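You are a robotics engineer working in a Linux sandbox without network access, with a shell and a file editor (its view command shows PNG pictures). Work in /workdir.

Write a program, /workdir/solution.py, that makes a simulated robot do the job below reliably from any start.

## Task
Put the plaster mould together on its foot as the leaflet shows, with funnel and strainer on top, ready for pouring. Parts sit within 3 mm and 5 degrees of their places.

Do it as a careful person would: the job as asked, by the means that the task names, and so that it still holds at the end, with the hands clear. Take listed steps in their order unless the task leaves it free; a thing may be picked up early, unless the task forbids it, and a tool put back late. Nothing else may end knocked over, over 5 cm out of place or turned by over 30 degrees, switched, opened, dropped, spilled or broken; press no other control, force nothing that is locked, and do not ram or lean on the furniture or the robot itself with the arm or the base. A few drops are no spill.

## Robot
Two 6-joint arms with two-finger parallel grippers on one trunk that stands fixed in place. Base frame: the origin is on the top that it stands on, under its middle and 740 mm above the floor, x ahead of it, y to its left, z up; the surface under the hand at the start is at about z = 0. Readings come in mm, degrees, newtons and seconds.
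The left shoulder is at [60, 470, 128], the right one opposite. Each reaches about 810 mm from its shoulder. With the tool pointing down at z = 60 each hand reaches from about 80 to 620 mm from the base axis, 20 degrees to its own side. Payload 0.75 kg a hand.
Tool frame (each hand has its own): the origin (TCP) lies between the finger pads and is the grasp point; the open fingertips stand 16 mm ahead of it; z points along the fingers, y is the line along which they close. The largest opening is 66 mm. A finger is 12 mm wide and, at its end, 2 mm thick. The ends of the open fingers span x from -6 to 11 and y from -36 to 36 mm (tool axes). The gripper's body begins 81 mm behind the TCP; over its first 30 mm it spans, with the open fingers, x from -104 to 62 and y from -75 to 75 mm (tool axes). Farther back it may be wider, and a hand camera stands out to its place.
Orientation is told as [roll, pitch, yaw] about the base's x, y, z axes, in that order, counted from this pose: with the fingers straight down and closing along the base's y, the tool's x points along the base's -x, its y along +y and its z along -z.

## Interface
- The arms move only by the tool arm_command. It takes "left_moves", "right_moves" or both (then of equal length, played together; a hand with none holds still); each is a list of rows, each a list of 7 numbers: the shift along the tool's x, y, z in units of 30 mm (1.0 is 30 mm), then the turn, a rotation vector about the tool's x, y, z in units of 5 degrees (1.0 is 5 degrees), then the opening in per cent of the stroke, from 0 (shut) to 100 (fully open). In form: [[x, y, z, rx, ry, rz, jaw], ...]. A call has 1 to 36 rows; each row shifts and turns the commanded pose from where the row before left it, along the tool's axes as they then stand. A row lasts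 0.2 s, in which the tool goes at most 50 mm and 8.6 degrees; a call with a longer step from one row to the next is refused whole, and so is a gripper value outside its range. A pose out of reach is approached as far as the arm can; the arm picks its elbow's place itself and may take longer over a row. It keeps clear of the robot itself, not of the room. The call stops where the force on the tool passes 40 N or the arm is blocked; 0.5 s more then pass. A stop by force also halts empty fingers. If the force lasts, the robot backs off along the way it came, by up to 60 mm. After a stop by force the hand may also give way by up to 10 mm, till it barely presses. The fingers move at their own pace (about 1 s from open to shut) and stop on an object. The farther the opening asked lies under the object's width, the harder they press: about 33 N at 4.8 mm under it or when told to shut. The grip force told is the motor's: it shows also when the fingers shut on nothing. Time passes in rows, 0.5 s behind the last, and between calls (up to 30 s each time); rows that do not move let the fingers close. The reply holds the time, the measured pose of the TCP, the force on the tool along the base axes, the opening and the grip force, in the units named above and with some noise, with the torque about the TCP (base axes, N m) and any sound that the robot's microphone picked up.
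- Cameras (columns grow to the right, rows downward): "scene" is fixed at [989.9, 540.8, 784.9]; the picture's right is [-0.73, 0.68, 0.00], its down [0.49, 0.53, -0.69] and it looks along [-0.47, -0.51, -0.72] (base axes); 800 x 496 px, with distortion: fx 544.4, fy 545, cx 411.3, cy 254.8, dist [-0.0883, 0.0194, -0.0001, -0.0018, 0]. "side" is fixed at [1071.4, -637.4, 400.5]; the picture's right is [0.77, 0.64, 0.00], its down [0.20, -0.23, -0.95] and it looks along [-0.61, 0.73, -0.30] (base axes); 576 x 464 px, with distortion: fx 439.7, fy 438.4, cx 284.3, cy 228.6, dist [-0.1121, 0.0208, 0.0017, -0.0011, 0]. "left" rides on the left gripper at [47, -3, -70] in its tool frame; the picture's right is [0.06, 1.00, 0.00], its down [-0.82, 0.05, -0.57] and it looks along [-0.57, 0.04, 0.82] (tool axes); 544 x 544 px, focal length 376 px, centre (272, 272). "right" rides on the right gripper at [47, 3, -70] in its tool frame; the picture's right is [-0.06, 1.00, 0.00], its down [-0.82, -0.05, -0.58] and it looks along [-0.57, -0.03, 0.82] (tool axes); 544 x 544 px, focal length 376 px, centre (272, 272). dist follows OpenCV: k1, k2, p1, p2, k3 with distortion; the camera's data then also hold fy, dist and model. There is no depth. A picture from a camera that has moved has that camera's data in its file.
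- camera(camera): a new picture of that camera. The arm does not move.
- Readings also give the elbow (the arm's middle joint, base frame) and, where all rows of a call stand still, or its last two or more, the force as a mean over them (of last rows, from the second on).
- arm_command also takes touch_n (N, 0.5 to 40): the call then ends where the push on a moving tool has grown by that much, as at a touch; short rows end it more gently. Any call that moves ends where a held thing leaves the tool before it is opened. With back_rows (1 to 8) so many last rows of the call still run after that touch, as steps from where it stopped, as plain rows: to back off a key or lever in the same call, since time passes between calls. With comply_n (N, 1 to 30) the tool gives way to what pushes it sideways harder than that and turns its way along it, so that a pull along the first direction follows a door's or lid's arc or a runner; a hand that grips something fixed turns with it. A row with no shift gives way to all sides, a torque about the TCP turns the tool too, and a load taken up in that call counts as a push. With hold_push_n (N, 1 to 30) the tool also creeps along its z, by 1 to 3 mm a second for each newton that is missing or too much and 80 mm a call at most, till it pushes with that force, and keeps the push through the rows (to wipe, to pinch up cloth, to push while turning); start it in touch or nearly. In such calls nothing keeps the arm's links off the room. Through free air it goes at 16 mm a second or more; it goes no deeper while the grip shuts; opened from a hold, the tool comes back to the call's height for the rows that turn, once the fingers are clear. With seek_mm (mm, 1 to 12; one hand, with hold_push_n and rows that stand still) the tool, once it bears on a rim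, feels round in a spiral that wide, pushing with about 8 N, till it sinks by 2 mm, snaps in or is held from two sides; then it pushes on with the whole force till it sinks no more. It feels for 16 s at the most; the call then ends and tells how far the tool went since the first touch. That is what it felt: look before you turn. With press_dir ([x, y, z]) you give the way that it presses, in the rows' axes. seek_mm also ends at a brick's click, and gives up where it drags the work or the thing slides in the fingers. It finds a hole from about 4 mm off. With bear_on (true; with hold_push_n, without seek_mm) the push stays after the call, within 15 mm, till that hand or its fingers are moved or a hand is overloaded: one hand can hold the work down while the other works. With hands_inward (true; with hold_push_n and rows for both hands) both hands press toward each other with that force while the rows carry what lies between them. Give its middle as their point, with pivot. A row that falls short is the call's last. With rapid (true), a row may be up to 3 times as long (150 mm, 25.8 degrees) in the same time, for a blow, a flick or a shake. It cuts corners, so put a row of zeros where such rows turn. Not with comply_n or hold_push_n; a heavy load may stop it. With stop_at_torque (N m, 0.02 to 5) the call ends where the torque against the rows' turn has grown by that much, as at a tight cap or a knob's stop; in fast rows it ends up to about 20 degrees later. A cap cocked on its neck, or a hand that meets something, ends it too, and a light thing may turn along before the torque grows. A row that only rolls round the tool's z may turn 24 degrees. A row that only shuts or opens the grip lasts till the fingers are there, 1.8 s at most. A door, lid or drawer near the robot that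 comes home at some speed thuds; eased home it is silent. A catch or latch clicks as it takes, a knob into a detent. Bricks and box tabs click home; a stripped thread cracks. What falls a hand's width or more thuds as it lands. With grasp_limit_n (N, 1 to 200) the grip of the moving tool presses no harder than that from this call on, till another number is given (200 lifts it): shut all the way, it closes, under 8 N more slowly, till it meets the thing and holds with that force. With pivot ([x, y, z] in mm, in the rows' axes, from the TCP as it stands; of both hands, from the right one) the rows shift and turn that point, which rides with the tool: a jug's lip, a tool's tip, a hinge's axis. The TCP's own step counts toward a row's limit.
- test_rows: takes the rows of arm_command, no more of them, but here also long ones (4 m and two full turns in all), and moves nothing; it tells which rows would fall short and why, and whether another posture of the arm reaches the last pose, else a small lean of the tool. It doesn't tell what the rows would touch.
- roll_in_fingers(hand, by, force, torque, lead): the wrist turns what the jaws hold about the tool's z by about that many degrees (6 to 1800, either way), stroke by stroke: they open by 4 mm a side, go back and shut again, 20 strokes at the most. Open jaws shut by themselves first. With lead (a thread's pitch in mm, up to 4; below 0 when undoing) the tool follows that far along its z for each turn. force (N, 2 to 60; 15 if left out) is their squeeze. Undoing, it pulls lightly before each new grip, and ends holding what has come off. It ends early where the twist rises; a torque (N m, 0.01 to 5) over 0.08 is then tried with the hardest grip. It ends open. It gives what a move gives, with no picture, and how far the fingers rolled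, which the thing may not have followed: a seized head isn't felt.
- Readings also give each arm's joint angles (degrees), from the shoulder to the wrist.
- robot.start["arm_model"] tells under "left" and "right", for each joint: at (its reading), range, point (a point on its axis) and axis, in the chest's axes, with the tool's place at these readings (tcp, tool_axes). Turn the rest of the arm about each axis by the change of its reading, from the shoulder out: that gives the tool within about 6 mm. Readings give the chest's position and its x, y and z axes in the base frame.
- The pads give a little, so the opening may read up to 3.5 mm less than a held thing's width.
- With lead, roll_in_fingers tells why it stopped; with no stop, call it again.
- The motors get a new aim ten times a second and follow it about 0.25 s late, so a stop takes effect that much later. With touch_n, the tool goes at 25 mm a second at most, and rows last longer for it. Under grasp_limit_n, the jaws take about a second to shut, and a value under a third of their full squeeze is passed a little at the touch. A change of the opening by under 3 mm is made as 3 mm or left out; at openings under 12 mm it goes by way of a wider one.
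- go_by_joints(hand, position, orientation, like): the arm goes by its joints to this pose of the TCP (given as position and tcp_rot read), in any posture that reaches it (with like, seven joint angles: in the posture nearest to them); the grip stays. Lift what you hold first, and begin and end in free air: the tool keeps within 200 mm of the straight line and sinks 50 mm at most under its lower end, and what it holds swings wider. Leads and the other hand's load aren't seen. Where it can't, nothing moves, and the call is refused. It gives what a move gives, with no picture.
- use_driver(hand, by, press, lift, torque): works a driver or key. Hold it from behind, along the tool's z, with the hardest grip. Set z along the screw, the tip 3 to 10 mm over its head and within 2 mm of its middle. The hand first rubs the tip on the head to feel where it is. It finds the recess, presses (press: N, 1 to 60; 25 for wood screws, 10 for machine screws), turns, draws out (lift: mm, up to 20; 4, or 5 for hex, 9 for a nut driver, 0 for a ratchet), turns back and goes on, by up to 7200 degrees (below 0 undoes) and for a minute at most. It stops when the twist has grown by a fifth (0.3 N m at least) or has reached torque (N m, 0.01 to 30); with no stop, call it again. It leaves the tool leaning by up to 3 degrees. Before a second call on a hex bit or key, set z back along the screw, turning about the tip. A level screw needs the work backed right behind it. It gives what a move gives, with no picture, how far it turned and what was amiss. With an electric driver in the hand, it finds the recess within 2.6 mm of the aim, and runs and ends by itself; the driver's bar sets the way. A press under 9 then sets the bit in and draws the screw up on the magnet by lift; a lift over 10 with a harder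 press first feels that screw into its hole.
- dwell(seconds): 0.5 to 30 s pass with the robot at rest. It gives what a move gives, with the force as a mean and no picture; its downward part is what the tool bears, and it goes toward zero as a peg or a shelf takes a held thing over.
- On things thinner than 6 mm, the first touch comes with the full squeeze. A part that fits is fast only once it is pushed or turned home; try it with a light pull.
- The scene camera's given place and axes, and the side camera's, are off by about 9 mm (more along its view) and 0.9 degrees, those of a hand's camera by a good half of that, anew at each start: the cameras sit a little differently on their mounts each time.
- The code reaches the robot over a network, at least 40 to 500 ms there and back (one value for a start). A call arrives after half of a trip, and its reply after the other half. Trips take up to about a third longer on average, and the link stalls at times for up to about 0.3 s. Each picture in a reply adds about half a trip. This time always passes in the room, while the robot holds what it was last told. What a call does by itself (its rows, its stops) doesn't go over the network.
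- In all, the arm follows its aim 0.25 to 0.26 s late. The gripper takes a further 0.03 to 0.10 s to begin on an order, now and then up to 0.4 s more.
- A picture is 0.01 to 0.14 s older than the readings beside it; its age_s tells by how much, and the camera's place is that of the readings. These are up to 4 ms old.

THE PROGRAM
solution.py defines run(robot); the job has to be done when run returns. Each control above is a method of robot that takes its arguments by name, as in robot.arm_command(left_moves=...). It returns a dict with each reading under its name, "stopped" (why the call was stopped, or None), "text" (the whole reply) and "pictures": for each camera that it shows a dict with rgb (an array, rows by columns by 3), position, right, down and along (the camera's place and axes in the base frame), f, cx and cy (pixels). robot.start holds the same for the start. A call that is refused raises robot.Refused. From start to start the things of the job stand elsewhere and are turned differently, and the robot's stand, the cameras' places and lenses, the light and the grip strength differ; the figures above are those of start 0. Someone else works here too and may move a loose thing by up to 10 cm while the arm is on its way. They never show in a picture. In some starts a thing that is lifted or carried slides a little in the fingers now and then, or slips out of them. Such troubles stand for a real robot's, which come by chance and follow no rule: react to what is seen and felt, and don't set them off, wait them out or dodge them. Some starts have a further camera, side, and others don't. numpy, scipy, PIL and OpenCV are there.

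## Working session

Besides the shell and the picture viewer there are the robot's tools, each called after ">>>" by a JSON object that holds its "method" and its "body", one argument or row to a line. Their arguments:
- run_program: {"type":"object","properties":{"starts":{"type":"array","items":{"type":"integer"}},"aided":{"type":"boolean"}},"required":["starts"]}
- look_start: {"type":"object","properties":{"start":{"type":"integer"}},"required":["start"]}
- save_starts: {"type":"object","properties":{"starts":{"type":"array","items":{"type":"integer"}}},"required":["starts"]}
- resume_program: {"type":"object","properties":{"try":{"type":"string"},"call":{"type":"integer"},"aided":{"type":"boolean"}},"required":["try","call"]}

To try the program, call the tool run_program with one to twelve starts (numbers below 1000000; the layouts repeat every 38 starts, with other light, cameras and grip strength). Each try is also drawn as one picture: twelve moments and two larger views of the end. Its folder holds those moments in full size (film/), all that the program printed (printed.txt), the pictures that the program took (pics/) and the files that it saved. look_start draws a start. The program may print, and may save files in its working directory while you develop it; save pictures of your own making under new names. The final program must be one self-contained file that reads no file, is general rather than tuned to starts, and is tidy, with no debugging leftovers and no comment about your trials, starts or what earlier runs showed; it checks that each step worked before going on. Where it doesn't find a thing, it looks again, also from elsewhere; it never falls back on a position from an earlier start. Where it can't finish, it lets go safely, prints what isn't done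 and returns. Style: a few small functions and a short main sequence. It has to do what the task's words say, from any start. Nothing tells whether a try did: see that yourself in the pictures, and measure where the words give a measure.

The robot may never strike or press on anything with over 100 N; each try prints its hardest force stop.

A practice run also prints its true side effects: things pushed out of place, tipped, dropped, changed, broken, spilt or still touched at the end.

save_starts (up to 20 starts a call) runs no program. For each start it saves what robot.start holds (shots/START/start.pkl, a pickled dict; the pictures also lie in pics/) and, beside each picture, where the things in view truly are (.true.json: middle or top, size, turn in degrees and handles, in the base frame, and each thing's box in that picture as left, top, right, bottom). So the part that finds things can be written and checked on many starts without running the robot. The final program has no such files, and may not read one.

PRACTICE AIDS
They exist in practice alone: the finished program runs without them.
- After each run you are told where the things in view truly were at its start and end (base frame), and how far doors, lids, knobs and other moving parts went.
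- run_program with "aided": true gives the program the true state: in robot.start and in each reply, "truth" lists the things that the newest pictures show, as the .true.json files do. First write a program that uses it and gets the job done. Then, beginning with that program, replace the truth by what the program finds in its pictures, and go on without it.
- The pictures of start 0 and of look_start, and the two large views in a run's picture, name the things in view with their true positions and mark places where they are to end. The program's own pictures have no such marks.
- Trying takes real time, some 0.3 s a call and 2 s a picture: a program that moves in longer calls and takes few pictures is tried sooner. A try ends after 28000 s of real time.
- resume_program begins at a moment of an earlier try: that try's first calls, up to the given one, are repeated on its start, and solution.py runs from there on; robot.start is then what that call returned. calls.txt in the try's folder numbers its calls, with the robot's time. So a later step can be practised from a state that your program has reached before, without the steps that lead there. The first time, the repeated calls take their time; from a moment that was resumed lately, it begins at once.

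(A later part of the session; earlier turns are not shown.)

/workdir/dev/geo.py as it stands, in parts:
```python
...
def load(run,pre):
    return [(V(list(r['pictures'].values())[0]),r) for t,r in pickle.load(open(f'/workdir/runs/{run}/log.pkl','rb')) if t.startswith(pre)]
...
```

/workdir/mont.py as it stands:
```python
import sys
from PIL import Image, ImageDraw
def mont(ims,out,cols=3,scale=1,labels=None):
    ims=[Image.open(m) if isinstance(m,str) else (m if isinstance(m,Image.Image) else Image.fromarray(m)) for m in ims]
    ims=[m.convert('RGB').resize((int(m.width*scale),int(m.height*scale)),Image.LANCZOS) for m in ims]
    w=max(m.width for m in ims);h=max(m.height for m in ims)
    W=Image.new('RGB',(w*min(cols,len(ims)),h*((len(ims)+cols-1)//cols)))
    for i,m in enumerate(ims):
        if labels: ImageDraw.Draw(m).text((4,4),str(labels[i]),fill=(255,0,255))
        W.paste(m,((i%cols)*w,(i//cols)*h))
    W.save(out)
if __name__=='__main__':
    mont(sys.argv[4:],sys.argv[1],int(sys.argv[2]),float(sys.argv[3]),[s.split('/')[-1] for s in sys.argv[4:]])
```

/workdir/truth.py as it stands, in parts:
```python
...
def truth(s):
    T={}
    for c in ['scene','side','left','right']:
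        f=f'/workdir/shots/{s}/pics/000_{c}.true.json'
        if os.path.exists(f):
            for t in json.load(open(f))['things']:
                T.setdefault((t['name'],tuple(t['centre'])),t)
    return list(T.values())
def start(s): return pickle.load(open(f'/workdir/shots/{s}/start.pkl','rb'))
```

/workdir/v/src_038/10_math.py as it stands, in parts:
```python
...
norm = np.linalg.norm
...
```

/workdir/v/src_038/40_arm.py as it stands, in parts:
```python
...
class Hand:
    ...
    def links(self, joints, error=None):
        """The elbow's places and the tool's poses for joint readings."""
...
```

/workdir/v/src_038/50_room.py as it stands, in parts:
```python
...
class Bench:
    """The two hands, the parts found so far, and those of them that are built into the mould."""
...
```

>>> {"method": "run_program", "body": {
  "starts": [412,413,414,415,416,417,418,419,420,421,422,423]
}}

```text
start 412: the program ran to its end; ended at 553 s after 248 calls; force stops 0; side effects: none; picture: runs/039_start412/film.png
truly, at the start (base frame, mm): mould foot middle [470.0, -10.0, 15.0], turned 90.0 degrees; mould wall middle [567.0, -404.0, 55.0], turned 109.0 degrees; mould wall middle [497.0, -249.0, 55.0], turned -170.0 degrees; mould wall middle [394.0, -347.0, 55.0], turned 50.0 degrees; mould hoop middle [590.0, 245.0, 19.0], turned 100.0 degrees; pouring collar middle [510.0, 350.0, 25.0], turned 90.0 degrees; slip funnel middle [460.0, 225.0, 42.0], turned 180.0 degrees; slip strainer middle [343.0, 344.0, 21.0], turned 77.0 degrees; mould fittings board middle [495.0, 280.0, 5.0], turned 90.0 degrees; mould leaflet middle [174.0, -8.0, 133.0], turned 91.0 degrees; mould wall board middle [495.0, -300.0, 5.0], turned 90.0 degrees
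truly, at the end (base frame, mm): mould foot middle [470.0, -10.0, 15.0], turned 90.0 degrees; mould wall middle [498.0, -8.0, 65.0], turned -60.0 degrees; mould wall middle [454.0, 15.0, 65.0], turned 60.0 degrees; mould wall middle [457.0, -36.0, 65.0], turned 179.0 degrees; mould hoop middle [470.0, -10.0, 95.0], turned 89.0 degrees; pouring collar middle [469.0, -9.0, 119.0], turned 89.0 degrees; slip funnel middle [469.0, -9.0, 146.0], turned 16.0 degrees; slip strainer middle [471.0, 16.0, 178.0], turned 90.0 degrees; mould wall board middle [495.0, -300.0, 5.0], turned 90.0 degrees; mould fittings board middle [495.0, 280.0, 5.0], turned 90.0 degrees
The mould is ready for pouring.

start 413: the program ran to its end; ended at 562 s after 240 calls; force stops 0; side effects: none; picture: runs/039_start413/film.png
truly, at the start (base frame, mm): mould foot middle [470.0, -10.0, 15.0], turned 90.0 degrees; mould wall middle [538.0, -394.0, 55.0], turned -155.0 degrees; mould wall middle [497.0, -249.0, 55.0], turned -170.0 degrees; mould wall middle [394.0, -347.0, 55.0], turned 50.0 degrees; mould hoop middle [597.0, 252.0, 19.0], turned 101.0 degrees; pouring collar middle [515.0, 356.0, 25.0], turned 91.0 degrees; slip funnel middle [467.0, 230.0, 42.0], turned -179.0 degrees; slip strainer middle [368.0, 399.0, 21.0], turned -117.0 degrees; mould leaflet middle [177.0, -9.0, 133.0], turned 91.0 degrees; mould fittings board middle [501.0, 285.0, 5.0], turned 91.0 degrees; mould wall board middle [495.0, -300.0, 5.0], turned 90.0 degrees
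truly, at the end (base frame, mm): mould foot middle [470.0, -10.0, 15.0], turned 90.0 degrees; mould wall middle [498.0, -8.0, 65.0], turned -60.0 degrees; mould wall middle [454.0, 14.0, 65.0], turned 60.0 degrees; mould wall middle [457.0, -35.0, 65.0], turned 179.0 degrees; mould hoop middle [470.0, -10.0, 95.0], turned 90.0 degrees; pouring collar middle [470.0, -9.0, 119.0], turned 91.0 degrees; slip funnel middle [471.0, -10.0, 146.0], turned 0.0 degrees; slip strainer middle [470.0, 16.0, 178.0], turned 91.0 degrees; mould wall board middle [495.0, -300.0, 5.0], turned 90.0 degrees; mould fittings board middle [501.0, 285.0, 5.0], turned 91.0 degrees
The mould is ready for pouring.

start 414: the program ran to its end; ended at 812 s after 332 calls; force stops 0; side effects: none; picture: runs/039_start414/film.png
truly, at the start (base frame, mm): mould foot middle [470.0, 40.0, 15.0], turned 90.0 degrees; mould wall middle [544.0, -427.0, 20.0], turned -31.0 degrees; mould wall middle [497.0, -199.0, 55.0], turned -170.0 degrees; mould wall middle [394.0, -297.0, 55.0], turned 50.0 degrees; mould hoop middle [590.0, 295.0, 19.0], turned 100.0 degrees; pouring collar middle [510.0, 400.0, 25.0], turned 90.0 degrees; slip funnel middle [460.0, 275.0, 42.0], turned 180.0 degrees; slip strainer middle [370.0, 452.0, 21.0], turned 48.0 degrees; mould leaflet middle [190.0, 40.0, 133.0], turned 90.0 degrees; mould wall board middle [495.0, -250.0, 5.0], turned 90.0 degrees; mould fittings board middle [495.0, 330.0, 5.0], turned 90.0 degrees
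truly, at the end (base frame, mm): mould foot middle [470.0, 40.0, 15.0], turned 90.0 degrees; mould wall middle [499.0, 41.0, 65.0], turned -60.0 degrees; mould wall middle [455.0, 64.0, 65.0], turned 59.0 degrees; mould wall middle [457.0, 14.0, 65.0], turned 179.0 degrees; mould hoop middle [470.0, 40.0, 95.0], turned 89.0 degrees; pouring collar middle [470.0, 40.0, 119.0], turned 90.0 degrees; slip funnel middle [471.0, 41.0, 146.0], turned 70.0 degrees; slip strainer middle [471.0, 66.0, 178.0], turned 90.0 degrees; mould fittings board middle [495.0, 330.0, 5.0], turned 90.0 degrees; mould wall board middle [495.0, -250.0, 5.0], turned 90.0 degrees
Trouble: stopped in row 8 (right hand): the held thing left the tool
Trouble: the wall is not where it was
The mould is ready for pouring.

start 415: the program ran to its end; ended at 843 s after 309 calls; force stops 0; side effects: none; picture: runs/039_start415/film.png
truly, at the start (base frame, mm): mould foot middle [470.0, 90.0, 15.0], turned 90.0 degrees; mould wall middle [591.0, -252.0, 55.0], turned 105.0 degrees; mould wall middle [497.0, -292.0, 55.0], turned 3.0 degrees; mould wall middle [394.0, -247.0, 55.0], turned 50.0 degrees; mould hoop middle [590.0, 345.0, 19.0], turned 100.0 degrees; pouring collar middle [510.0, 450.0, 25.0], turned 90.0 degrees; slip funnel middle [460.0, 325.0, 42.0], turned 180.0 degrees; slip strainer middle [301.0, 454.0, 13.0], turned -134.0 degrees; mould leaflet middle [190.0, 90.0, 133.0], turned 90.0 degrees; mould fittings board middle [495.0, 380.0, 5.0], turned 90.0 degrees; mould wall board middle [495.0, -200.0, 5.0], turned 90.0 degrees
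truly, at the end (base frame, mm): mould foot middle [470.0, 90.0, 15.0], turned 90.0 degrees; mould wall middle [457.0, 65.0, 65.0], turned 179.0 degrees; mould wall middle [499.0, 91.0, 65.0], turned -60.0 degrees; mould wall middle [455.0, 114.0, 65.0], turned 59.0 degrees; mould hoop middle [470.0, 90.0, 95.0], turned 89.0 degrees; pouring collar middle [471.0, 90.0, 119.0], turned 90.0 degrees; slip funnel middle [470.0, 90.0, 146.0], turned 12.0 degrees; slip strainer middle [471.0, 117.0, 178.0], turned 89.0 degrees; mould fittings board middle [495.0, 380.0, 5.0], turned 90.0 degrees; mould wall board middle [495.0, -200.0, 5.0], turned 90.0 degrees; mould leaflet middle [190.0, 90.0, 133.0], turned 90.0 degrees
The mould is ready for pouring.

start 416: the program ran to its end; ended at 804 s after 320 calls; force stops 0; side effects: none; picture: runs/039_start416/film.png
truly, at the start (base frame, mm): mould foot middle [470.0, 40.0, 15.0], turned 90.0 degrees; mould wall middle [506.0, -348.0, 55.0], turned 155.0 degrees; mould wall middle [497.0, -199.0, 55.0], turned -170.0 degrees; mould wall middle [394.0, -297.0, 55.0], turned 50.0 degrees; mould hoop middle [632.0, 379.0, 19.0], turned 71.0 degrees; pouring collar middle [510.0, 400.0, 25.0], turned 90.0 degrees; slip funnel middle [460.0, 275.0, 42.0], turned -180.0 degrees; slip strainer middle [336.0, 462.0, 17.0], turned 149.0 degrees; mould leaflet middle [172.0, 58.0, 133.0], turned 87.0 degrees; mould fittings board middle [495.0, 330.0, 5.0], turned 90.0 degrees; mould wall board middle [495.0, -250.0, 5.0], turned 90.0 degrees
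truly, at the end (base frame, mm): mould foot middle [471.0, 39.0, 15.0], turned 90.0 degrees; mould wall middle [499.0, 40.0, 65.0], turned -61.0 degrees; mould wall middle [454.0, 63.0, 65.0], turned 60.0 degrees; mould wall middle [458.0, 13.0, 65.0], turned 180.0 degrees; mould hoop middle [470.0, 39.0, 95.0], turned -90.0 degrees; pouring collar middle [471.0, 39.0, 119.0], turned 90.0 degrees; slip funnel middle [471.0, 39.0, 146.0], turned 30.0 degrees; slip strainer middle [471.0, 65.0, 178.0], turned 89.0 degrees; mould fittings board middle [495.0, 330.0, 5.0], turned 90.0 degrees; mould wall board middle [495.0, -250.0, 5.0], turned 90.0 degrees
The mould is ready for pouring.

start 417: the program ran to its end; ended at 1049 s after 247 calls; force stops 0; side effects: vm wall0 on the floor; picture: runs/039_start417/film.png
truly, at the start (base frame, mm): mould foot middle [470.0, -60.0, 15.0], turned 90.0 degrees; mould wall middle [594.0, -441.0, 55.0], turned 128.0 degrees; mould wall middle [497.0, -299.0, 55.0], turned -170.0 degrees; mould wall middle [394.0, -397.0, 55.0], turned 50.0 degrees; mould hoop middle [590.0, 195.0, 19.0], turned 100.0 degrees; pouring collar middle [510.0, 300.0, 25.0], turned 90.0 degrees; slip funnel middle [460.0, 175.0, 42.0], turned 180.0 degrees; slip strainer middle [373.0, 313.0, 21.0], turned 69.0 degrees; mould leaflet middle [169.0, -54.0, 133.0], turned 90.0 degrees; mould fittings board middle [495.0, 230.0, 5.0], turned 90.0 degrees; mould wall board middle [495.0, -350.0, 5.0], turned 90.0 degrees
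truly, at the end (base frame, mm): mould foot middle [470.0, -60.0, 15.0], turned 90.0 degrees; mould wall middle [1392.0, -590.0, -719.0], turned -30.0 degrees; mould wall middle [456.0, -36.0, 65.0], turned 60.0 degrees; mould wall middle [458.0, -86.0, 65.0], turned -180.0 degrees; mould hoop middle [590.0, 195.0, 19.0], turned 100.0 degrees; pouring collar middle [510.0, 300.0, 25.0], turned 90.0 degrees; slip funnel middle [460.0, 175.0, 42.0], turned 180.0 degrees; slip strainer middle [373.0, 313.0, 21.0], turned 69.0 degrees; mould wall board middle [495.0, -350.0, 5.0], turned 90.0 degrees; mould fittings board middle [495.0, 230.0, 5.0], turned 90.0 degrees
Trouble: stopped in row 8 (right hand): the held thing left the tool
Trouble: no wall is to be found
Trouble: no wall is to be found
Not done: wall, hoop, collar, funnel, strainer

start 418: the program ran to its end; ended at 702 s after 308 calls; force stops 0; side effects: none; picture: runs/039_start418/film.png
truly, at the start (base frame, mm): mould foot middle [470.0, 40.0, 15.0], turned 90.0 degrees; mould wall middle [586.0, -317.0, 55.0], turned -174.0 degrees; mould wall middle [497.0, -199.0, 55.0], turned -170.0 degrees; mould wall middle [394.0, -297.0, 55.0], turned 50.0 degrees; mould hoop middle [590.0, 295.0, 19.0], turned 100.0 degrees; pouring collar middle [510.0, 400.0, 25.0], turned 90.0 degrees; slip funnel middle [460.0, 275.0, 42.0], turned 180.0 degrees; slip strainer middle [380.0, 391.0, 21.0], turned -11.0 degrees; mould leaflet middle [164.0, 66.0, 133.0], turned 91.0 degrees; mould fittings board middle [495.0, 330.0, 5.0], turned 90.0 degrees; mould wall board middle [495.0, -250.0, 5.0], turned 90.0 degrees
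truly, at the end (base frame, mm): mould foot middle [470.0, 40.0, 15.0], turned 90.0 degrees; mould wall middle [498.0, 40.0, 65.0], turned -61.0 degrees; mould wall middle [455.0, 65.0, 65.0], turned 59.0 degrees; mould wall middle [456.0, 14.0, 65.0], turned 179.0 degrees; mould hoop middle [469.0, 40.0, 95.0], turned 89.0 degrees; pouring collar middle [470.0, 39.0, 119.0], turned 96.0 degrees; slip funnel middle [470.0, 40.0, 146.0], turned 29.0 degrees; slip strainer middle [470.0, 65.0, 178.0], turned 88.0 degrees; mould fittings board middle [495.0, 330.0, 5.0], turned 90.0 degrees; mould wall board middle [495.0, -250.0, 5.0], turned 90.0 degrees
Trouble: stopped in row 5 (right hand): the held thing left the tool
The mould is ready for pouring.

start 419: the program ran to its end; ended at 849 s after 316 calls; force stops 0; side effects: none; picture: runs/039_start419/film.png
truly, at the start (base frame, mm): mould foot middle [470.0, 90.0, 15.0], turned 90.0 degrees; mould wall middle [520.0, -300.0, 55.0], turned 70.0 degrees; mould wall middle [497.0, -149.0, 55.0], turned -170.0 degrees; mould wall middle [394.0, -247.0, 55.0], turned 50.0 degrees; mould hoop middle [590.0, 345.0, 19.0], turned 100.0 degrees; pouring collar middle [510.0, 450.0, 25.0], turned 90.0 degrees; slip funnel middle [460.0, 325.0, 42.0], turned 180.0 degrees; slip strainer middle [328.0, 452.0, 19.0], turned 111.0 degrees; mould leaflet middle [170.0, 103.0, 133.0], turned 91.0 degrees; mould wall board middle [495.0, -200.0, 5.0], turned 90.0 degrees; mould fittings board middle [495.0, 380.0, 5.0], turned 90.0 degrees
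truly, at the end (base frame, mm): mould foot middle [470.0, 90.0, 15.0], turned 90.0 degrees; mould wall middle [498.0, 91.0, 65.0], turned -60.0 degrees; mould wall middle [454.0, 114.0, 65.0], turned 60.0 degrees; mould wall middle [457.0, 64.0, 65.0], turned -179.0 degrees; mould hoop middle [470.0, 90.0, 95.0], turned 90.0 degrees; pouring collar middle [470.0, 90.0, 119.0], turned 90.0 degrees; slip funnel middle [470.0, 91.0, 146.0], turned 14.0 degrees; slip strainer middle [470.0, 116.0, 178.0], turned 90.0 degrees; mould fittings board middle [495.0, 380.0, 5.0], turned 90.0 degrees; mould wall board middle [495.0, -200.0, 5.0], turned 90.0 degrees; mould leaflet middle [170.0, 103.0, 133.0], turned 91.0 degrees
The mould is ready for pouring.

start 420: the program ran to its end; ended at 696 s after 297 calls; force stops 0; side effects: none; picture: runs/039_start420/film.png
truly, at the start (base frame, mm): mould foot middle [470.0, 40.0, 15.0], turned 90.0 degrees; mould wall middle [563.0, -345.0, 55.0], turned 55.0 degrees; mould wall middle [497.0, -199.0, 55.0], turned -170.0 degrees; mould wall middle [394.0, -297.0, 55.0], turned 50.0 degrees; mould hoop middle [590.0, 295.0, 19.0], turned 100.0 degrees; pouring collar middle [510.0, 400.0, 25.0], turned 90.0 degrees; slip funnel middle [460.0, 275.0, 42.0], turned 180.0 degrees; slip strainer middle [330.0, 422.0, 19.0], turned 100.0 degrees; mould leaflet middle [160.0, 51.0, 133.0], turned 91.0 degrees; mould wall board middle [495.0, -250.0, 5.0], turned 90.0 degrees; mould fittings board middle [495.0, 330.0, 5.0], turned 90.0 degrees
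truly, at the end (base frame, mm): mould foot middle [471.0, 39.0, 15.0], turned 90.0 degrees; mould wall middle [499.0, 40.0, 65.0], turned -61.0 degrees; mould wall middle [455.0, 64.0, 65.0], turned 60.0 degrees; mould wall middle [457.0, 14.0, 65.0], turned 178.0 degrees; mould hoop middle [472.0, 39.0, 95.0], turned 88.0 degrees; pouring collar middle [470.0, 40.0, 119.0], turned 90.0 degrees; slip funnel middle [471.0, 40.0, 146.0], turned 36.0 degrees; slip strainer middle [472.0, 66.0, 178.0], turned 89.0 degrees; mould fittings board middle [495.0, 330.0, 5.0], turned 90.0 degrees; mould wall board middle [495.0, -250.0, 5.0], turned 90.0 degrees
The mould is ready for pouring.

start 421: the program ran to its end; ended at 666 s after 311 calls; force stops 0; side effects: none; picture: runs/039_start421/film.png
truly, at the start (base frame, mm): mould foot middle [473.0, -58.0, 15.0], turned 90.0 degrees; mould wall middle [591.0, -402.0, 55.0], turned 105.0 degrees; mould wall middle [497.0, -299.0, 55.0], turned -170.0 degrees; mould wall middle [394.0, -397.0, 55.0], turned 50.0 degrees; mould hoop middle [590.0, 195.0, 19.0], turned 100.0 degrees; pouring collar middle [510.0, 300.0, 25.0], turned 90.0 degrees; slip funnel middle [460.0, 175.0, 42.0], turned 180.0 degrees; slip strainer middle [352.0, 280.0, 21.0], turned 93.0 degrees; mould leaflet middle [171.0, -40.0, 133.0], turned 90.0 degrees; mould fittings board middle [495.0, 230.0, 5.0], turned 90.0 degrees; mould wall board middle [495.0, -350.0, 5.0], turned 90.0 degrees
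truly, at the end (base frame, mm): mould foot middle [474.0, -57.0, 15.0], turned 90.0 degrees; mould wall middle [502.0, -55.0, 65.0], turned -59.0 degrees; mould wall middle [457.0, -33.0, 65.0], turned 61.0 degrees; mould wall middle [461.0, -84.0, 65.0], turned -179.0 degrees; mould hoop middle [474.0, -58.0, 95.0], turned 91.0 degrees; pouring collar middle [474.0, -58.0, 119.0], turned 103.0 degrees; slip funnel middle [473.0, -57.0, 146.0], turned 30.0 degrees; slip strainer middle [474.0, -31.0, 178.0], turned 90.0 degrees; mould wall board middle [495.0, -350.0, 5.0], turned 90.0 degrees; mould fittings board middle [495.0, 230.0, 5.0], turned 90.0 degrees
Trouble: no clear way for the left arm
Trouble: no clear way for the left arm
Trouble: no clear way for the left arm
Trouble: no clear way for the left arm
Trouble: no clear way for the left arm
Trouble: no clear way for the left arm
Trouble: no clear way for the left arm
Trouble: no clear way for the left arm
The mould is ready for pouring.

start 422: the program ran to its end; ended at 780 s after 335 calls; force stops 0; side effects: none; picture: runs/039_start422/film.png
truly, at the start (base frame, mm): mould foot middle [470.0, -10.0, 15.0], turned 90.0 degrees; mould wall middle [591.0, -352.0, 55.0], turned 105.0 degrees; mould wall middle [497.0, -249.0, 55.0], turned -170.0 degrees; mould wall middle [394.0, -347.0, 55.0], turned 50.0 degrees; mould hoop middle [613.0, 382.0, 19.0], turned 90.0 degrees; pouring collar middle [510.0, 350.0, 25.0], turned 90.0 degrees; slip funnel middle [460.0, 225.0, 42.0], turned -180.0 degrees; slip strainer middle [353.0, 412.0, 18.0], turned 64.0 degrees; mould leaflet middle [161.0, 12.0, 133.0], turned 91.0 degrees; mould fittings board middle [495.0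, 280.0, 5.0], turned 90.0 degrees; mould wall board middle [495.0, -300.0, 5.0], turned 90.0 degrees
truly, at the end (base frame, mm): mould foot middle [470.0, -10.0, 15.0], turned 90.0 degrees; mould wall middle [499.0, -9.0, 65.0], turned -60.0 degrees; mould wall middle [454.0, 15.0, 65.0], turned 60.0 degrees; mould wall middle [457.0, -35.0, 65.0], turned 180.0 degrees; mould hoop middle [470.0, -10.0, 95.0], turned 89.0 degrees; pouring collar middle [470.0, -10.0, 119.0], turned 87.0 degrees; slip funnel middle [471.0, -9.0, 146.0], turned 13.0 degrees; slip strainer middle [470.0, 16.0, 178.0], turned 90.0 degrees; mould wall board middle [495.0, -300.0, 5.0], turned 90.0 degrees; mould fittings board middle [495.0, 280.0, 5.0], turned 90.0 degrees
Trouble: the wall cannot be brought over its seat
Trouble: stopped in row 7 (right hand): the held thing left the tool
Trouble: the strainer does not lie as it seemed
The mould is ready for pouring.

start 423: the program ran to its end; ended at 726 s after 322 calls; force stops 0; side effects: none; picture: runs/039_start423/film.png
truly, at the start (base frame, mm): mould foot middle [470.0, -10.0, 15.0], turned 90.0 degrees; mould wall middle [564.0, -402.0, 55.0], turned -56.0 degrees; mould wall middle [497.0, -249.0, 55.0], turned -170.0 degrees; mould wall middle [394.0, -347.0, 55.0], turned 50.0 degrees; mould hoop middle [590.0, 245.0, 19.0], turned 100.0 degrees; pouring collar middle [510.0, 350.0, 25.0], turned 90.0 degrees; slip funnel middle [460.0, 225.0, 42.0], turned 180.0 degrees; slip strainer middle [290.0, 334.0, 12.0], turned 123.0 degrees; mould leaflet middle [163.0, 16.0, 133.0], turned 89.0 degrees; mould wall board middle [495.0, -300.0, 5.0], turned 90.0 degrees; mould fittings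 board middle [495.0, 280.0, 5.0], turned 90.0 degrees
truly, at the end (base frame, mm): mould foot middle [470.0, -10.0, 15.0], turned 90.0 degrees; mould wall middle [499.0, -8.0, 65.0], turned -60.0 degrees; mould wall middle [455.0, 13.0, 65.0], turned 60.0 degrees; mould wall middle [457.0, -36.0, 65.0], turned -179.0 degrees; mould hoop middle [470.0, -9.0, 95.0], turned 90.0 degrees; pouring collar middle [470.0, -11.0, 119.0], turned 89.0 degrees; slip funnel middle [470.0, -10.0, 146.0], turned 12.0 degrees; slip strainer middle [470.0, 14.0, 178.0], turned 91.0 degrees; mould wall board middle [495.0, -300.0, 5.0], turned 90.0 degrees; mould fittings board middle [495.0, 280.0, 5.0], turned 90.0 degrees
Trouble: the funnel cannot be brought over its seat
Trouble: no grip takes the funnel to its place
Trouble: no grip takes the funnel to its place
Trouble: no grip takes the funnel to its place
Trouble: the strainer is not where it was
The mould is ready for pouring.
```

```bash
cd /workdir; cmp solution.py runs/039_start417/solution.py && echo same; head -c 600 runs/039_start417/calls.txt; echo; grep -n -i "left the\|stopped" runs/039_start417/calls.txt | cut -c1-300; wc -l runs/039_start417/calls.txt; ls runs/039_start417/film; ls runs/039_start417/pics | wc -l
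```

```text
same
1 7.9 s arm_command
2 10.2 s arm_command
3 10.3 s camera
4 15.5 s camera
5 20.4 s arm_command
6 28.4 s arm_command
7 31.4 s arm_command
8 31.6 s camera
9 37.9 s arm_command
10 38.0 s camera
11 45.1 s arm_command
12 45.2 s camera
13 54.8 s arm_command
14 55.0 s camera
15 56.8 s arm_command
16 56.9 s camera
17 58.9 s arm_command
18 60.1 s arm_command
19 61.3 s arm_command
20 61.5 s camera
21 64.2 s arm_command
22 65.9 s arm_command
23 66.0 s camera
24 74.2 s arm_command
25 75.8 s arm_command
26 84.4 s arm_command
27 92.2 s arm_command
28 99.2 s arm_command
29 99.4 s camera
30 100.0 s camera
31 1
247 runs/039_start417/calls.txt
00_0s.png
01_38s.png
02_84s.png
03_111s.png
04_144s.png
05_216s.png
06_288s.png
07_416s.png
08_520s.png
09_667s.png
10_969s.png
11_1049s.png
192
```

View /workdir/runs/039_start417/film.png

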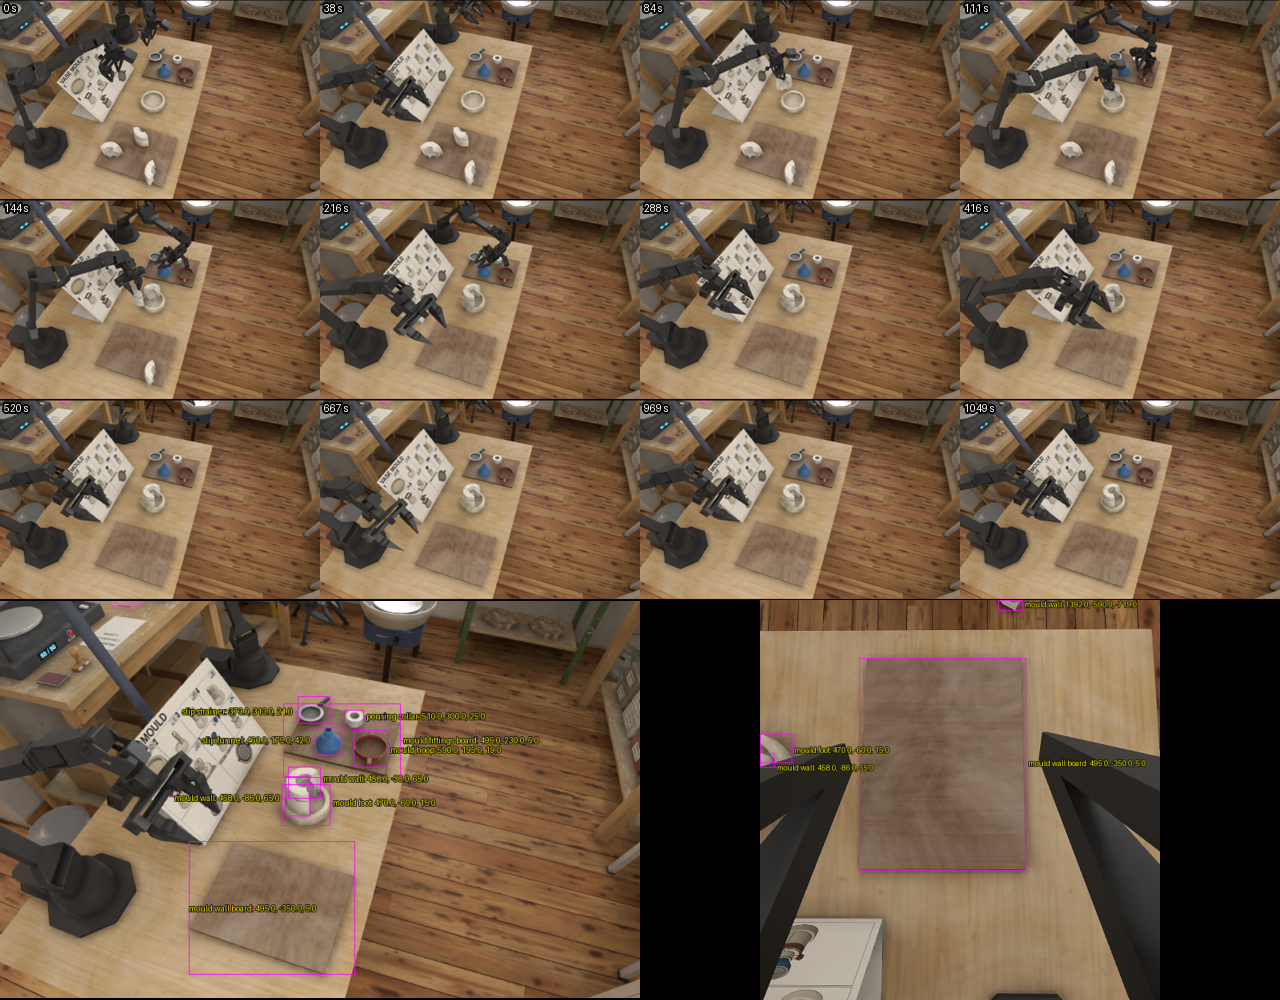

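```bash
cd /workdir && awk '$2>170 && $2<230' runs/039_start417/calls.txt | tr '\n' ';'; echo; ls runs/039_start417/pics/*.png | sed 's/.*\///' | sed -n 28,50p | tr '\n' ' '; python - <<'EOF'
import json,glob,numpy as np
for f in sorted(glob.glob('/workdir/runs/039_start417/pics/*.json'))[26:48]:
    j=json.load(open(f)); print(f.split('/')[-1],np.round(j.get('position')),np.round(j.get('along'),2),j.get('time'))
EOF
```

```text
68 172.3 s arm_command;69 172.4 s camera;70 174.2 s arm_command;71 174.4 s camera;72 176.3 s arm_command;73 176.4 s camera;74 177.9 s arm_command;75 178.1 s camera;76 180.6 s arm_command;77 182.2 s arm_command;78 182.4 s camera;79 185.4 s arm_command;80 187.4 s arm_command;81 189.5 s arm_command;82 191.8 s arm_command;83 194.0 s arm_command;84 202.0 s arm_command;85 207.2 s arm_command;86 207.4 s camera;87 211.2 s arm_command;88 211.3 s camera;89 215.6 s arm_command;90 215.7 s camera;91 220.3 s arm_command;92 220.4 s camera;93 226.7 s arm_command;94 226.8 s camera;
078_left.png 081_left.png 084_left.png 085_right.png 089_right.png 091_right.png 093_right.png 096_right.png 099_right.png 109_right.png 111_right.png 114_right.png 116_right.png 118_right.png 123_right.png 127_left.png 132_right.png 135_left.png 137_right.png 140_left.png 142_right.png 147_right.png 152_right.png 076_left.json [458. 152. 194.] [-0.01 -0.85 -0.53] None
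078_left.json [458. 152. 194.] [-0.01 -0.85 -0.53] None
081_left.json [458. 152. 195.] [-0.   -0.85 -0.53] None
084_left.json [458. 152. 196.] [-0.   -0.85 -0.53] None
085_right.json [ 466. -102.  227.] [-0.32  0.31 -0.9 ] None
089_right.json [ 589. -340.  168.] [-0.06 -0.87 -0.49] None
091_right.json [ 593. -349.  156.] [-0.05 -0.87 -0.49] None
093_right.json [ 593. -361.  136.] [-0.05 -0.88 -0.48] None
096_right.json [ 592. -361.  135.] [-0.05 -0.88 -0.48] None
099_right.json [ 593. -361.  156.] [-0.05 -0.88 -0.48] None
109_right.json [ 540. -435.  419.] [ 0.1   0.07 -0.99] None
111_right.json [ 627. -434.  411.] [ 0.08  0.07 -0.99] None
114_right.json [ 482. -435.  416.] [ 0.1   0.07 -0.99] None
116_right.json [ 567. -323.  406.] [ 0.06  0.07 -1.  ] None
118_right.json [ 363. -453.  418.] [ 0.1   0.08 -0.99] None
123_right.json [ 568. -548.  412.] [ 0.09  0.08 -0.99] None
127_left.json [398. 233. 413.] [ 0.1  -0.03 -0.99] None
132_right.json [ 399. -345.  414.] [ 0.08  0.08 -0.99] None
135_left.json [400. 362. 414.] [ 0.1  -0.02 -0.99] None
137_right.json [ 404. -479.  412.] [ 0.1   0.08 -0.99] None
140_left.json [400.  84. 407.] [ 0.09 -0.   -1.  ] None
142_right.json [ 405. -199.  404.] [ 0.04  0.04 -1.  ] None
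```

```bash
cd /workdir && P=runs/039_start417/pics; python mont.py v/m417.png 3 0.7 $P/096_right.png $P/099_right.png $P/109_right.png
```

```text
(no output)
```

View /workdir/v/m417.png

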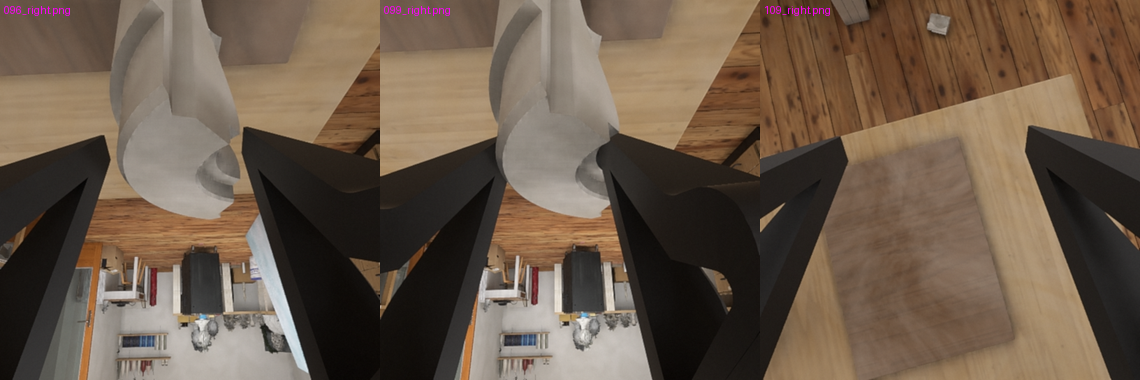

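```bash
cd /workdir/dev && cat > t61.py <<'EOF'
from lib import *
import os
class Rb: pass
rb=Rb(); rb.start=start(0); B=Bench(rb); H={h.side:h for h in B.hands}
rows=[]
for d in sorted(glob.glob('/workdir/runs/03[0-9]_start*')+glob.glob('/workdir/runs/02[6-9]_start*')):
    if not os.path.exists(d+'/moves.pkl'): continue
    for m in pickle.load(open(d+'/moves.pkl','rb')):
        if not m['load'] or len(m['path'])<9: continue
        h=H[m['side']]; P=h.links(np.vstack([m['q0'],m['path']]),m['error'])[1]
        p=P[:,:3,3]+ (40*P[:,:3,2] if m['load']=='wall' else 0)
        v=norm(np.diff(p,axis=0),axis=1).max()*5
        rows.append((d.split('/')[-1],m['call'],m['load'],len(p),p[0],p[-1],p[:,0].max(),p[:,2].max(),abs(p[:,1]).max(),v,p[:,0].max()-max(p[0,0],p[-1,0]),p[:,2].max()-max(p[0,2],p[-1,2])))
for name in ('wall','hoop','collar','funnel','strainer'):
    R=[r for r in rows if r[2]==name]; A=np.array([r[6:] for r in R])
    print(name,len(R)); 
    for k,n in enumerate('xmax zmax ymax vmax xbulge zbulge'.split()): print('  ',n,np.percentile(A[:,k],[10,50,75,90,97,100]).round())
for r in sorted([r for r in rows],key=lambda r:-r[6])[:14]: print(r[0],r[1],r[2],r[3],r[4].round(),r[5].round(),np.round(r[6:]))
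EOF
python t61.py; cd ..; grep -n "TABLE\|def mark_work_area" -A0 src/*.py; sed -n '/^def mark_work_area/,/^def /p' src/35_find.py; python - <<'EOF'
import sys; sys.path.insert(0,'/workdir')
from truth import truth
print([ (t['name'],t.get('centre'),t.get('size')) for t in truth(37) if 'mould' not in t['name'] and 'slip' not in t['name']])
EOF
```

```text
wall 451
   xmax [406. 477. 533. 569. 615. 648.]
   zmax [ 84. 122. 143. 234. 255. 552.]
   ymax [ 23. 151. 301. 407. 477. 505.]
   vmax [ 16.  67.  94. 121. 135. 147.]
   xbulge [ 0.  0.  3. 15. 23. 48.]
   zbulge [  0.  35.  43.  86. 144. 331.]
hoop 100
   xmax [465. 569. 583. 587. 593. 625.]
   zmax [136. 141. 231. 239. 254. 287.]
   ymax [ 51. 259. 317. 416. 529. 573.]
   vmax [ 19.  96. 132. 133. 136. 139.]
   xbulge [ 0.  0.  5.  6. 26. 40.]
   zbulge [  0.   0.  73.  80.  95. 126.]
collar 53
   xmax [484. 532. 538. 541. 544. 545.]
   zmax [207. 209. 210. 216. 263. 318.]
   ymax [173. 353. 396. 447. 454. 459.]
   vmax [ 67. 122. 129. 133. 134. 138.]
   xbulge [ 4. 26. 29. 34. 36. 41.]
   zbulge [ 38.  43.  43.  47.  82. 125.]
funnel 152
   xmax [448. 473. 476. 481. 498. 516.]
   zmax [191. 212. 268. 309. 346. 471.]
   ymax [ 49. 106. 220. 234. 325. 374.]
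   vmax [ 18.  59.  73. 102. 108. 127.]
   xbulge [ 0.  0.  0.  1.  4. 12.]
   zbulge [  0.  33.  41.  65. 115. 246.]
strainer 117
   xmax [464. 472. 496. 565. 575. 584.]
   zmax [212. 236. 275. 328. 362. 430.]
   ymax [ 47. 148. 405. 456. 527. 624.]
   vmax [ 16.  91. 129. 135. 138. 142.]
   xbulge [ 0.  0. 13. 26. 33. 44.]
   zbulge [  0.  15.  40. 111. 131. 369.]
030_start133 144 wall 11 [ 648. -501.   22.] [ 648. -501.   97.] [648.  97. 501.  58.   0.   0.]
030_start133 149 wall 44 [ 646. -503.   91.] [ 380. -121.   76.] [646. 115. 505. 120.   0.  24.]
027_start132 188 wall 76 [ 644. -308.   80.] [409. -22.  75.] [646. 121. 308.  69.   2.  42.]
031_start205 85 wall 32 [ 619. -406.   87.] [551. -34. 105.] [634. 151. 406. 142.  15.  46.]
027_start133 107 wall 11 [ 633. -492.   25.] [ 633. -492.  100.] [633. 100. 492.  58.   0.   0.]
027_start133 110 wall 42 [ 633. -492.   94.] [ 380. -124.   71.] [633. 122. 492. 113.   0.  27.]
026_start105 85 wall 41 [ 623. -440.   84.] [559. -42. 105.] [631. 151. 440. 107.   8.  46.]
032_start219 137 wall 40 [ 622. -442.   85.] [557. -47. 106.] [629. 152. 442. 110.   6.  46.]
027_start133 185 hoop 21 [621. 407.  50.] [545. 555.  47.] [625.  90. 556. 121.   4.  40.]
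030_start143 148 wall 11 [ 625. -126.   16.] [ 625. -126.   91.] [625.  91. 126.  58.   0.   0.]
030_start143 150 wall 28 [ 624. -127.   80.] [ 422. -138.   46.] [624. 151. 176. 128.   0.  71.]
031_start201 79 wall 31 [ 603. -451.   85.] [555. -90. 102.] [621. 146. 451. 141.  18.  44.]
031_start208 131 wall 24 [ 616. -301.   83.] [367. -22.  73.] [616.  83. 301. 130.   0.   0.]
030_start146 132 wall 11 [ 616. -238.   35.] [ 616. -238.  110.] [616. 110. 238.  58.   0.   0.]
src/35_find.py:63:def mark_work_area(view, leaflet):
def mark_work_area(view, leaflet):
    """Narrows the marks to the work area beside the leaflet, and tells the table's wood from a board's."""
    eye, rays = apply(inv(leaflet), view.pivot), view.rays(view.grid) @ leaflet[:3, :3]
    normal = np.array([1, 0, LEAFLET_LEAN])
    hits = eye - rays * (eye @ normal / np.minimum(rays @ normal, -1e-3))[..., None]
    view.free &= view.in_area & enlarged(view, (abs(hits[..., 1]) > LEAFLET_HALF_WIDTH + 24) | (hits[..., 2] < -8))
    view.masks = {colour: mask & view.free for colour, mask in view.masks.items()}
    wood = view.wood & view.free
    view.table = wood & (view.purple < np.percentile(view.purple[wood], 25) + 0.045)
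    view.board = wood & ~view.table


def silhouette(view, thing):
[('pouring collar', [510.0, 300.0, 25.0], [58.0, 58.0, 30.0])]
```

```bash
cd /workdir && awk '{printf "%s:%s%s ", $1, int($2), ($4=="camera"?"c":"")}' runs/039_start421/calls.txt | cut -c1-2600; echo; python - <<'EOF'
import json,glob,numpy as np
for f in sorted(glob.glob('/workdir/runs/039_start421/pics/*.json'))[4:]:
    j=json.load(open(f)); print(f.split('/')[-1][:5],np.round(j.get('position')).astype(int).tolist(),end='; ')
EOF
```

```text
1:8 2:10 3:18 4:21 5:21c 6:27c 7:33 8:38 9:38c 10:45 11:45c 12:52 13:53c 14:62 15:62c 16:64 17:64c 18:66 19:66c 20:69 21:71 22:71c 23:79 24:81 25:88 26:90 27:91 28:91c 29:93 30:98 31:100 32:101 33:101c 34:103 35:107 36:109 37:111 38:111c 39:113 40:117 41:119 42:121 43:121c 44:126 45:126c 46:128 47:130 48:131 49:132 50:135 51:137 52:139 53:139c 54:141 55:141c 56:143 57:144 58:144c 59:147 60:148 61:149c 62:153 63:158 64:160 65:162 66:162c 67:163 68:168 69:170 70:172 71:172c 72:174 73:178 74:180 75:182 76:182c 77:184 78:189 79:191 80:192 81:192c 82:200 83:200c 84:202 85:204 86:205 87:206 88:208 89:210 90:212 91:214 92:214c 93:216 94:216c 95:218 96:218c 97:220 98:222 99:222c 100:229 101:238 102:243 103:243c 104:244c 105:246 106:247 107:247c 108:249 109:250 110:251c 111:253 112:253c 113:256 114:258 115:258c 116:259c 117:264 118:264c 119:266 120:267 121:267c 122:269 123:269c 124:272 125:274 126:274c 127:281 128:289 129:293 130:293c 131:294c 132:296 133:296c 134:298 135:298c 136:301 137:301c 138:304 139:306 140:306c 141:307c 142:319 143:325 144:325c 145:326 146:327c 147:328 148:329c 149:331 150:333 151:333c 152:341 153:345 154:345c 155:347 156:349 157:350 158:352 159:355 160:357 161:360 162:360c 163:362 164:362c 165:363 166:364c 167:366 168:368 169:368c 170:375 171:381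 172:382c 173:382c 174:385 175:386 176:387 177:387c 178:389 179:389c 180:392 181:392c 182:395 183:397 184:397c 185:397c 186:402 187:402c 188:404 189:405 190:407 191:407c 192:409 193:409c 194:411 195:413 196:413c 197:420 198:426 199:431 200:431c 201:432c 202:434 203:435 204:436 205:436c 206:440 207:440c 208:444 209:446 210:446c 211:446c 212:455 213:456 214:456c 215:458 216:459 217:460c 218:462 219:462c 220:464 221:466 222:466c 223:471 224:478 225:486 226:494 227:495 228:495c 229:496c 230:498 231:499 232:500 233:500c 234:503 235:503c 236:506 237:508 238:508c 239:509c 240:521 241:521c 242:523 243:523c 244:525 245:525c 246:528 247:530 248:530c 249:539 250:541 251:549 252:551 253:551c 254:553 255:553c 256:555 257:555c 258:557 259:559 260:562 261:562c 262:570 263:574 264:579 265:579c 266:580c 267:582 268:582c 269:585 270:586c 271:588 272:590 273:590c 274:591c 275:600 276:602 277:602c 278:604 279:605 280:605c 281:607 282:607c 283:609 284:609c 285:611 286:613 287:613c 288:618 289:625 290:632 291:632c 292:633c 293:633c 294:635 295:637 296:637c 297:637c 298:639 299:639c 300:640c 301:643 302:643c 303:644c 304:647 305:649 306:649c 307:649c 308:657 309:664 310:665 311:666 

007_r [398, -28, 406]; 008_r [398, -28, 406]; 014_l [375, 1, 405]; 017_l [400, 231, 413]; 020_r [396, -359, 402]; 023_r [563, -327, 188]; 025_r [561, -327, 173]; 027_r [554, -324, 149]; 031_r [554, -323, 171]; 039_r [345, -40, 211]; 046_r [345, -39, 210]; 052_r [346, -38, 214]; 058_r [346, -38, 212]; 061_r [276, -36, 161]; 070_r [247, -46, 172]; 072_r [256, -45, 156]; 076_r [267, -42, 134]; 079_r [268, -42, 156]; 086_r [370, -34, 202]; 092_r [370, -32, 205]; 098_r [370, -34, 207]; 104_r [370, -33, 205]; 106_r [378, -103, 156]; 117_r [375, -107, 172]; 119_r [373, -103, 163]; 121_r [369, -96, 141]; 124_r [369, -95,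 160]; 130_l [460, 188, 194]; 131_l [460, 188, 194]; 134_l [460, 188, 193]; 137_l [460, 188, 192]; 139_l [460, 188, 192]; 143_l [460, 188, 191]; 144_r [389, -72, 201]; 146_r [369, -403, 219]; 149_r [370, -405, 200]; 151_r [365, -407, 176]; 155_r [364, -408, 200]; 160_l [528, 154, 196]; 161_l [528, 154, 196]; 163_l [528, 154, 196]; 165_l [528, 154, 195]; 167_l [528, 154, 195]; 171_l [528, 154, 194]; 172_r [480, -92, 231]; 176_r [597, -354, 206]; 178_r [600, -358, 191]; 180_r [600, -357, 165]; 183_r [600, -358, 182]; 187_r [379, -200, 183]; 195_r [357, -258, 164]; 197_r [359, -249, 147]; 200_r [362, -235, 124]; 203_r [362, -235, 148]; 206_l [563, 76, 235]; 207_l [563, 76, 235]; 212_l [563, 76, 234]; 214_l [563, 76, 234]; 216_l [564, 76, 234]; 219_l [564, 76, 234]; 220_r [478, -160, 188]; 222_l [579, 278, 151]; 227_l [581, 269, 139]; 229_l [582, 258, 114]; 232_l [581, 257, 134]; 237_r [425, -200, 263]; 238_r [425, -200, 263]; 242_r [425, -199, 263]; 244_r [425, -199, 263]; 247_l [475, 25, 234]; 248_r [425, -199, 263]; 252_l [453, 394, 110]; 255_l [457, 385, 92]; 257_l [465, 371, 70]; 260_l [465, 371, 95]; 267_r [549, -185, 251]; 268_r [549, -185, 251]; 272_r [550, -185, 251]; 274_r [550, -185, 251]; 277_l [398, 20, 205]; 278_r [550, -185, 251]; 281_l [460, 133, 196]; 283_l [462, 130, 175]; 285_l [463, 129, 148]; 288_l [462, 130, 171]; 294_r [301, -56, 190]; 296_r [302, -38, 182]; 298_r [306, -14, 173]; 302_r [306, -13, 172]; 307_l [510, 94, 305]; 308_l [510, 94, 305]; 310_l [511, 94, 305]; 312_l [511, 93, 305]; 315_l [511, 93, 304]; 316_r [464, -94, 307]; 319_l [342, 435, 88]; 322_l [340, 421, 74]; 324_l [341, 402, 54]; 326_l [342, 404, 56]; 330_l [342, 404, 83]; 334_r [338, -120, 313]; 335_r [338, -120, 313]; 336_l [473, 92, 250]; 339_r [338, -120, 312]; 340_l [470, 93, 233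]; 342_r [338, -120, 311]; 343_l [471, 92, 233]; 345_r [338, -120, 311]; 346_l [472, 92, 214]; 350_l [472, 124, 247]; 351_r [338, -120, 310]; 
```

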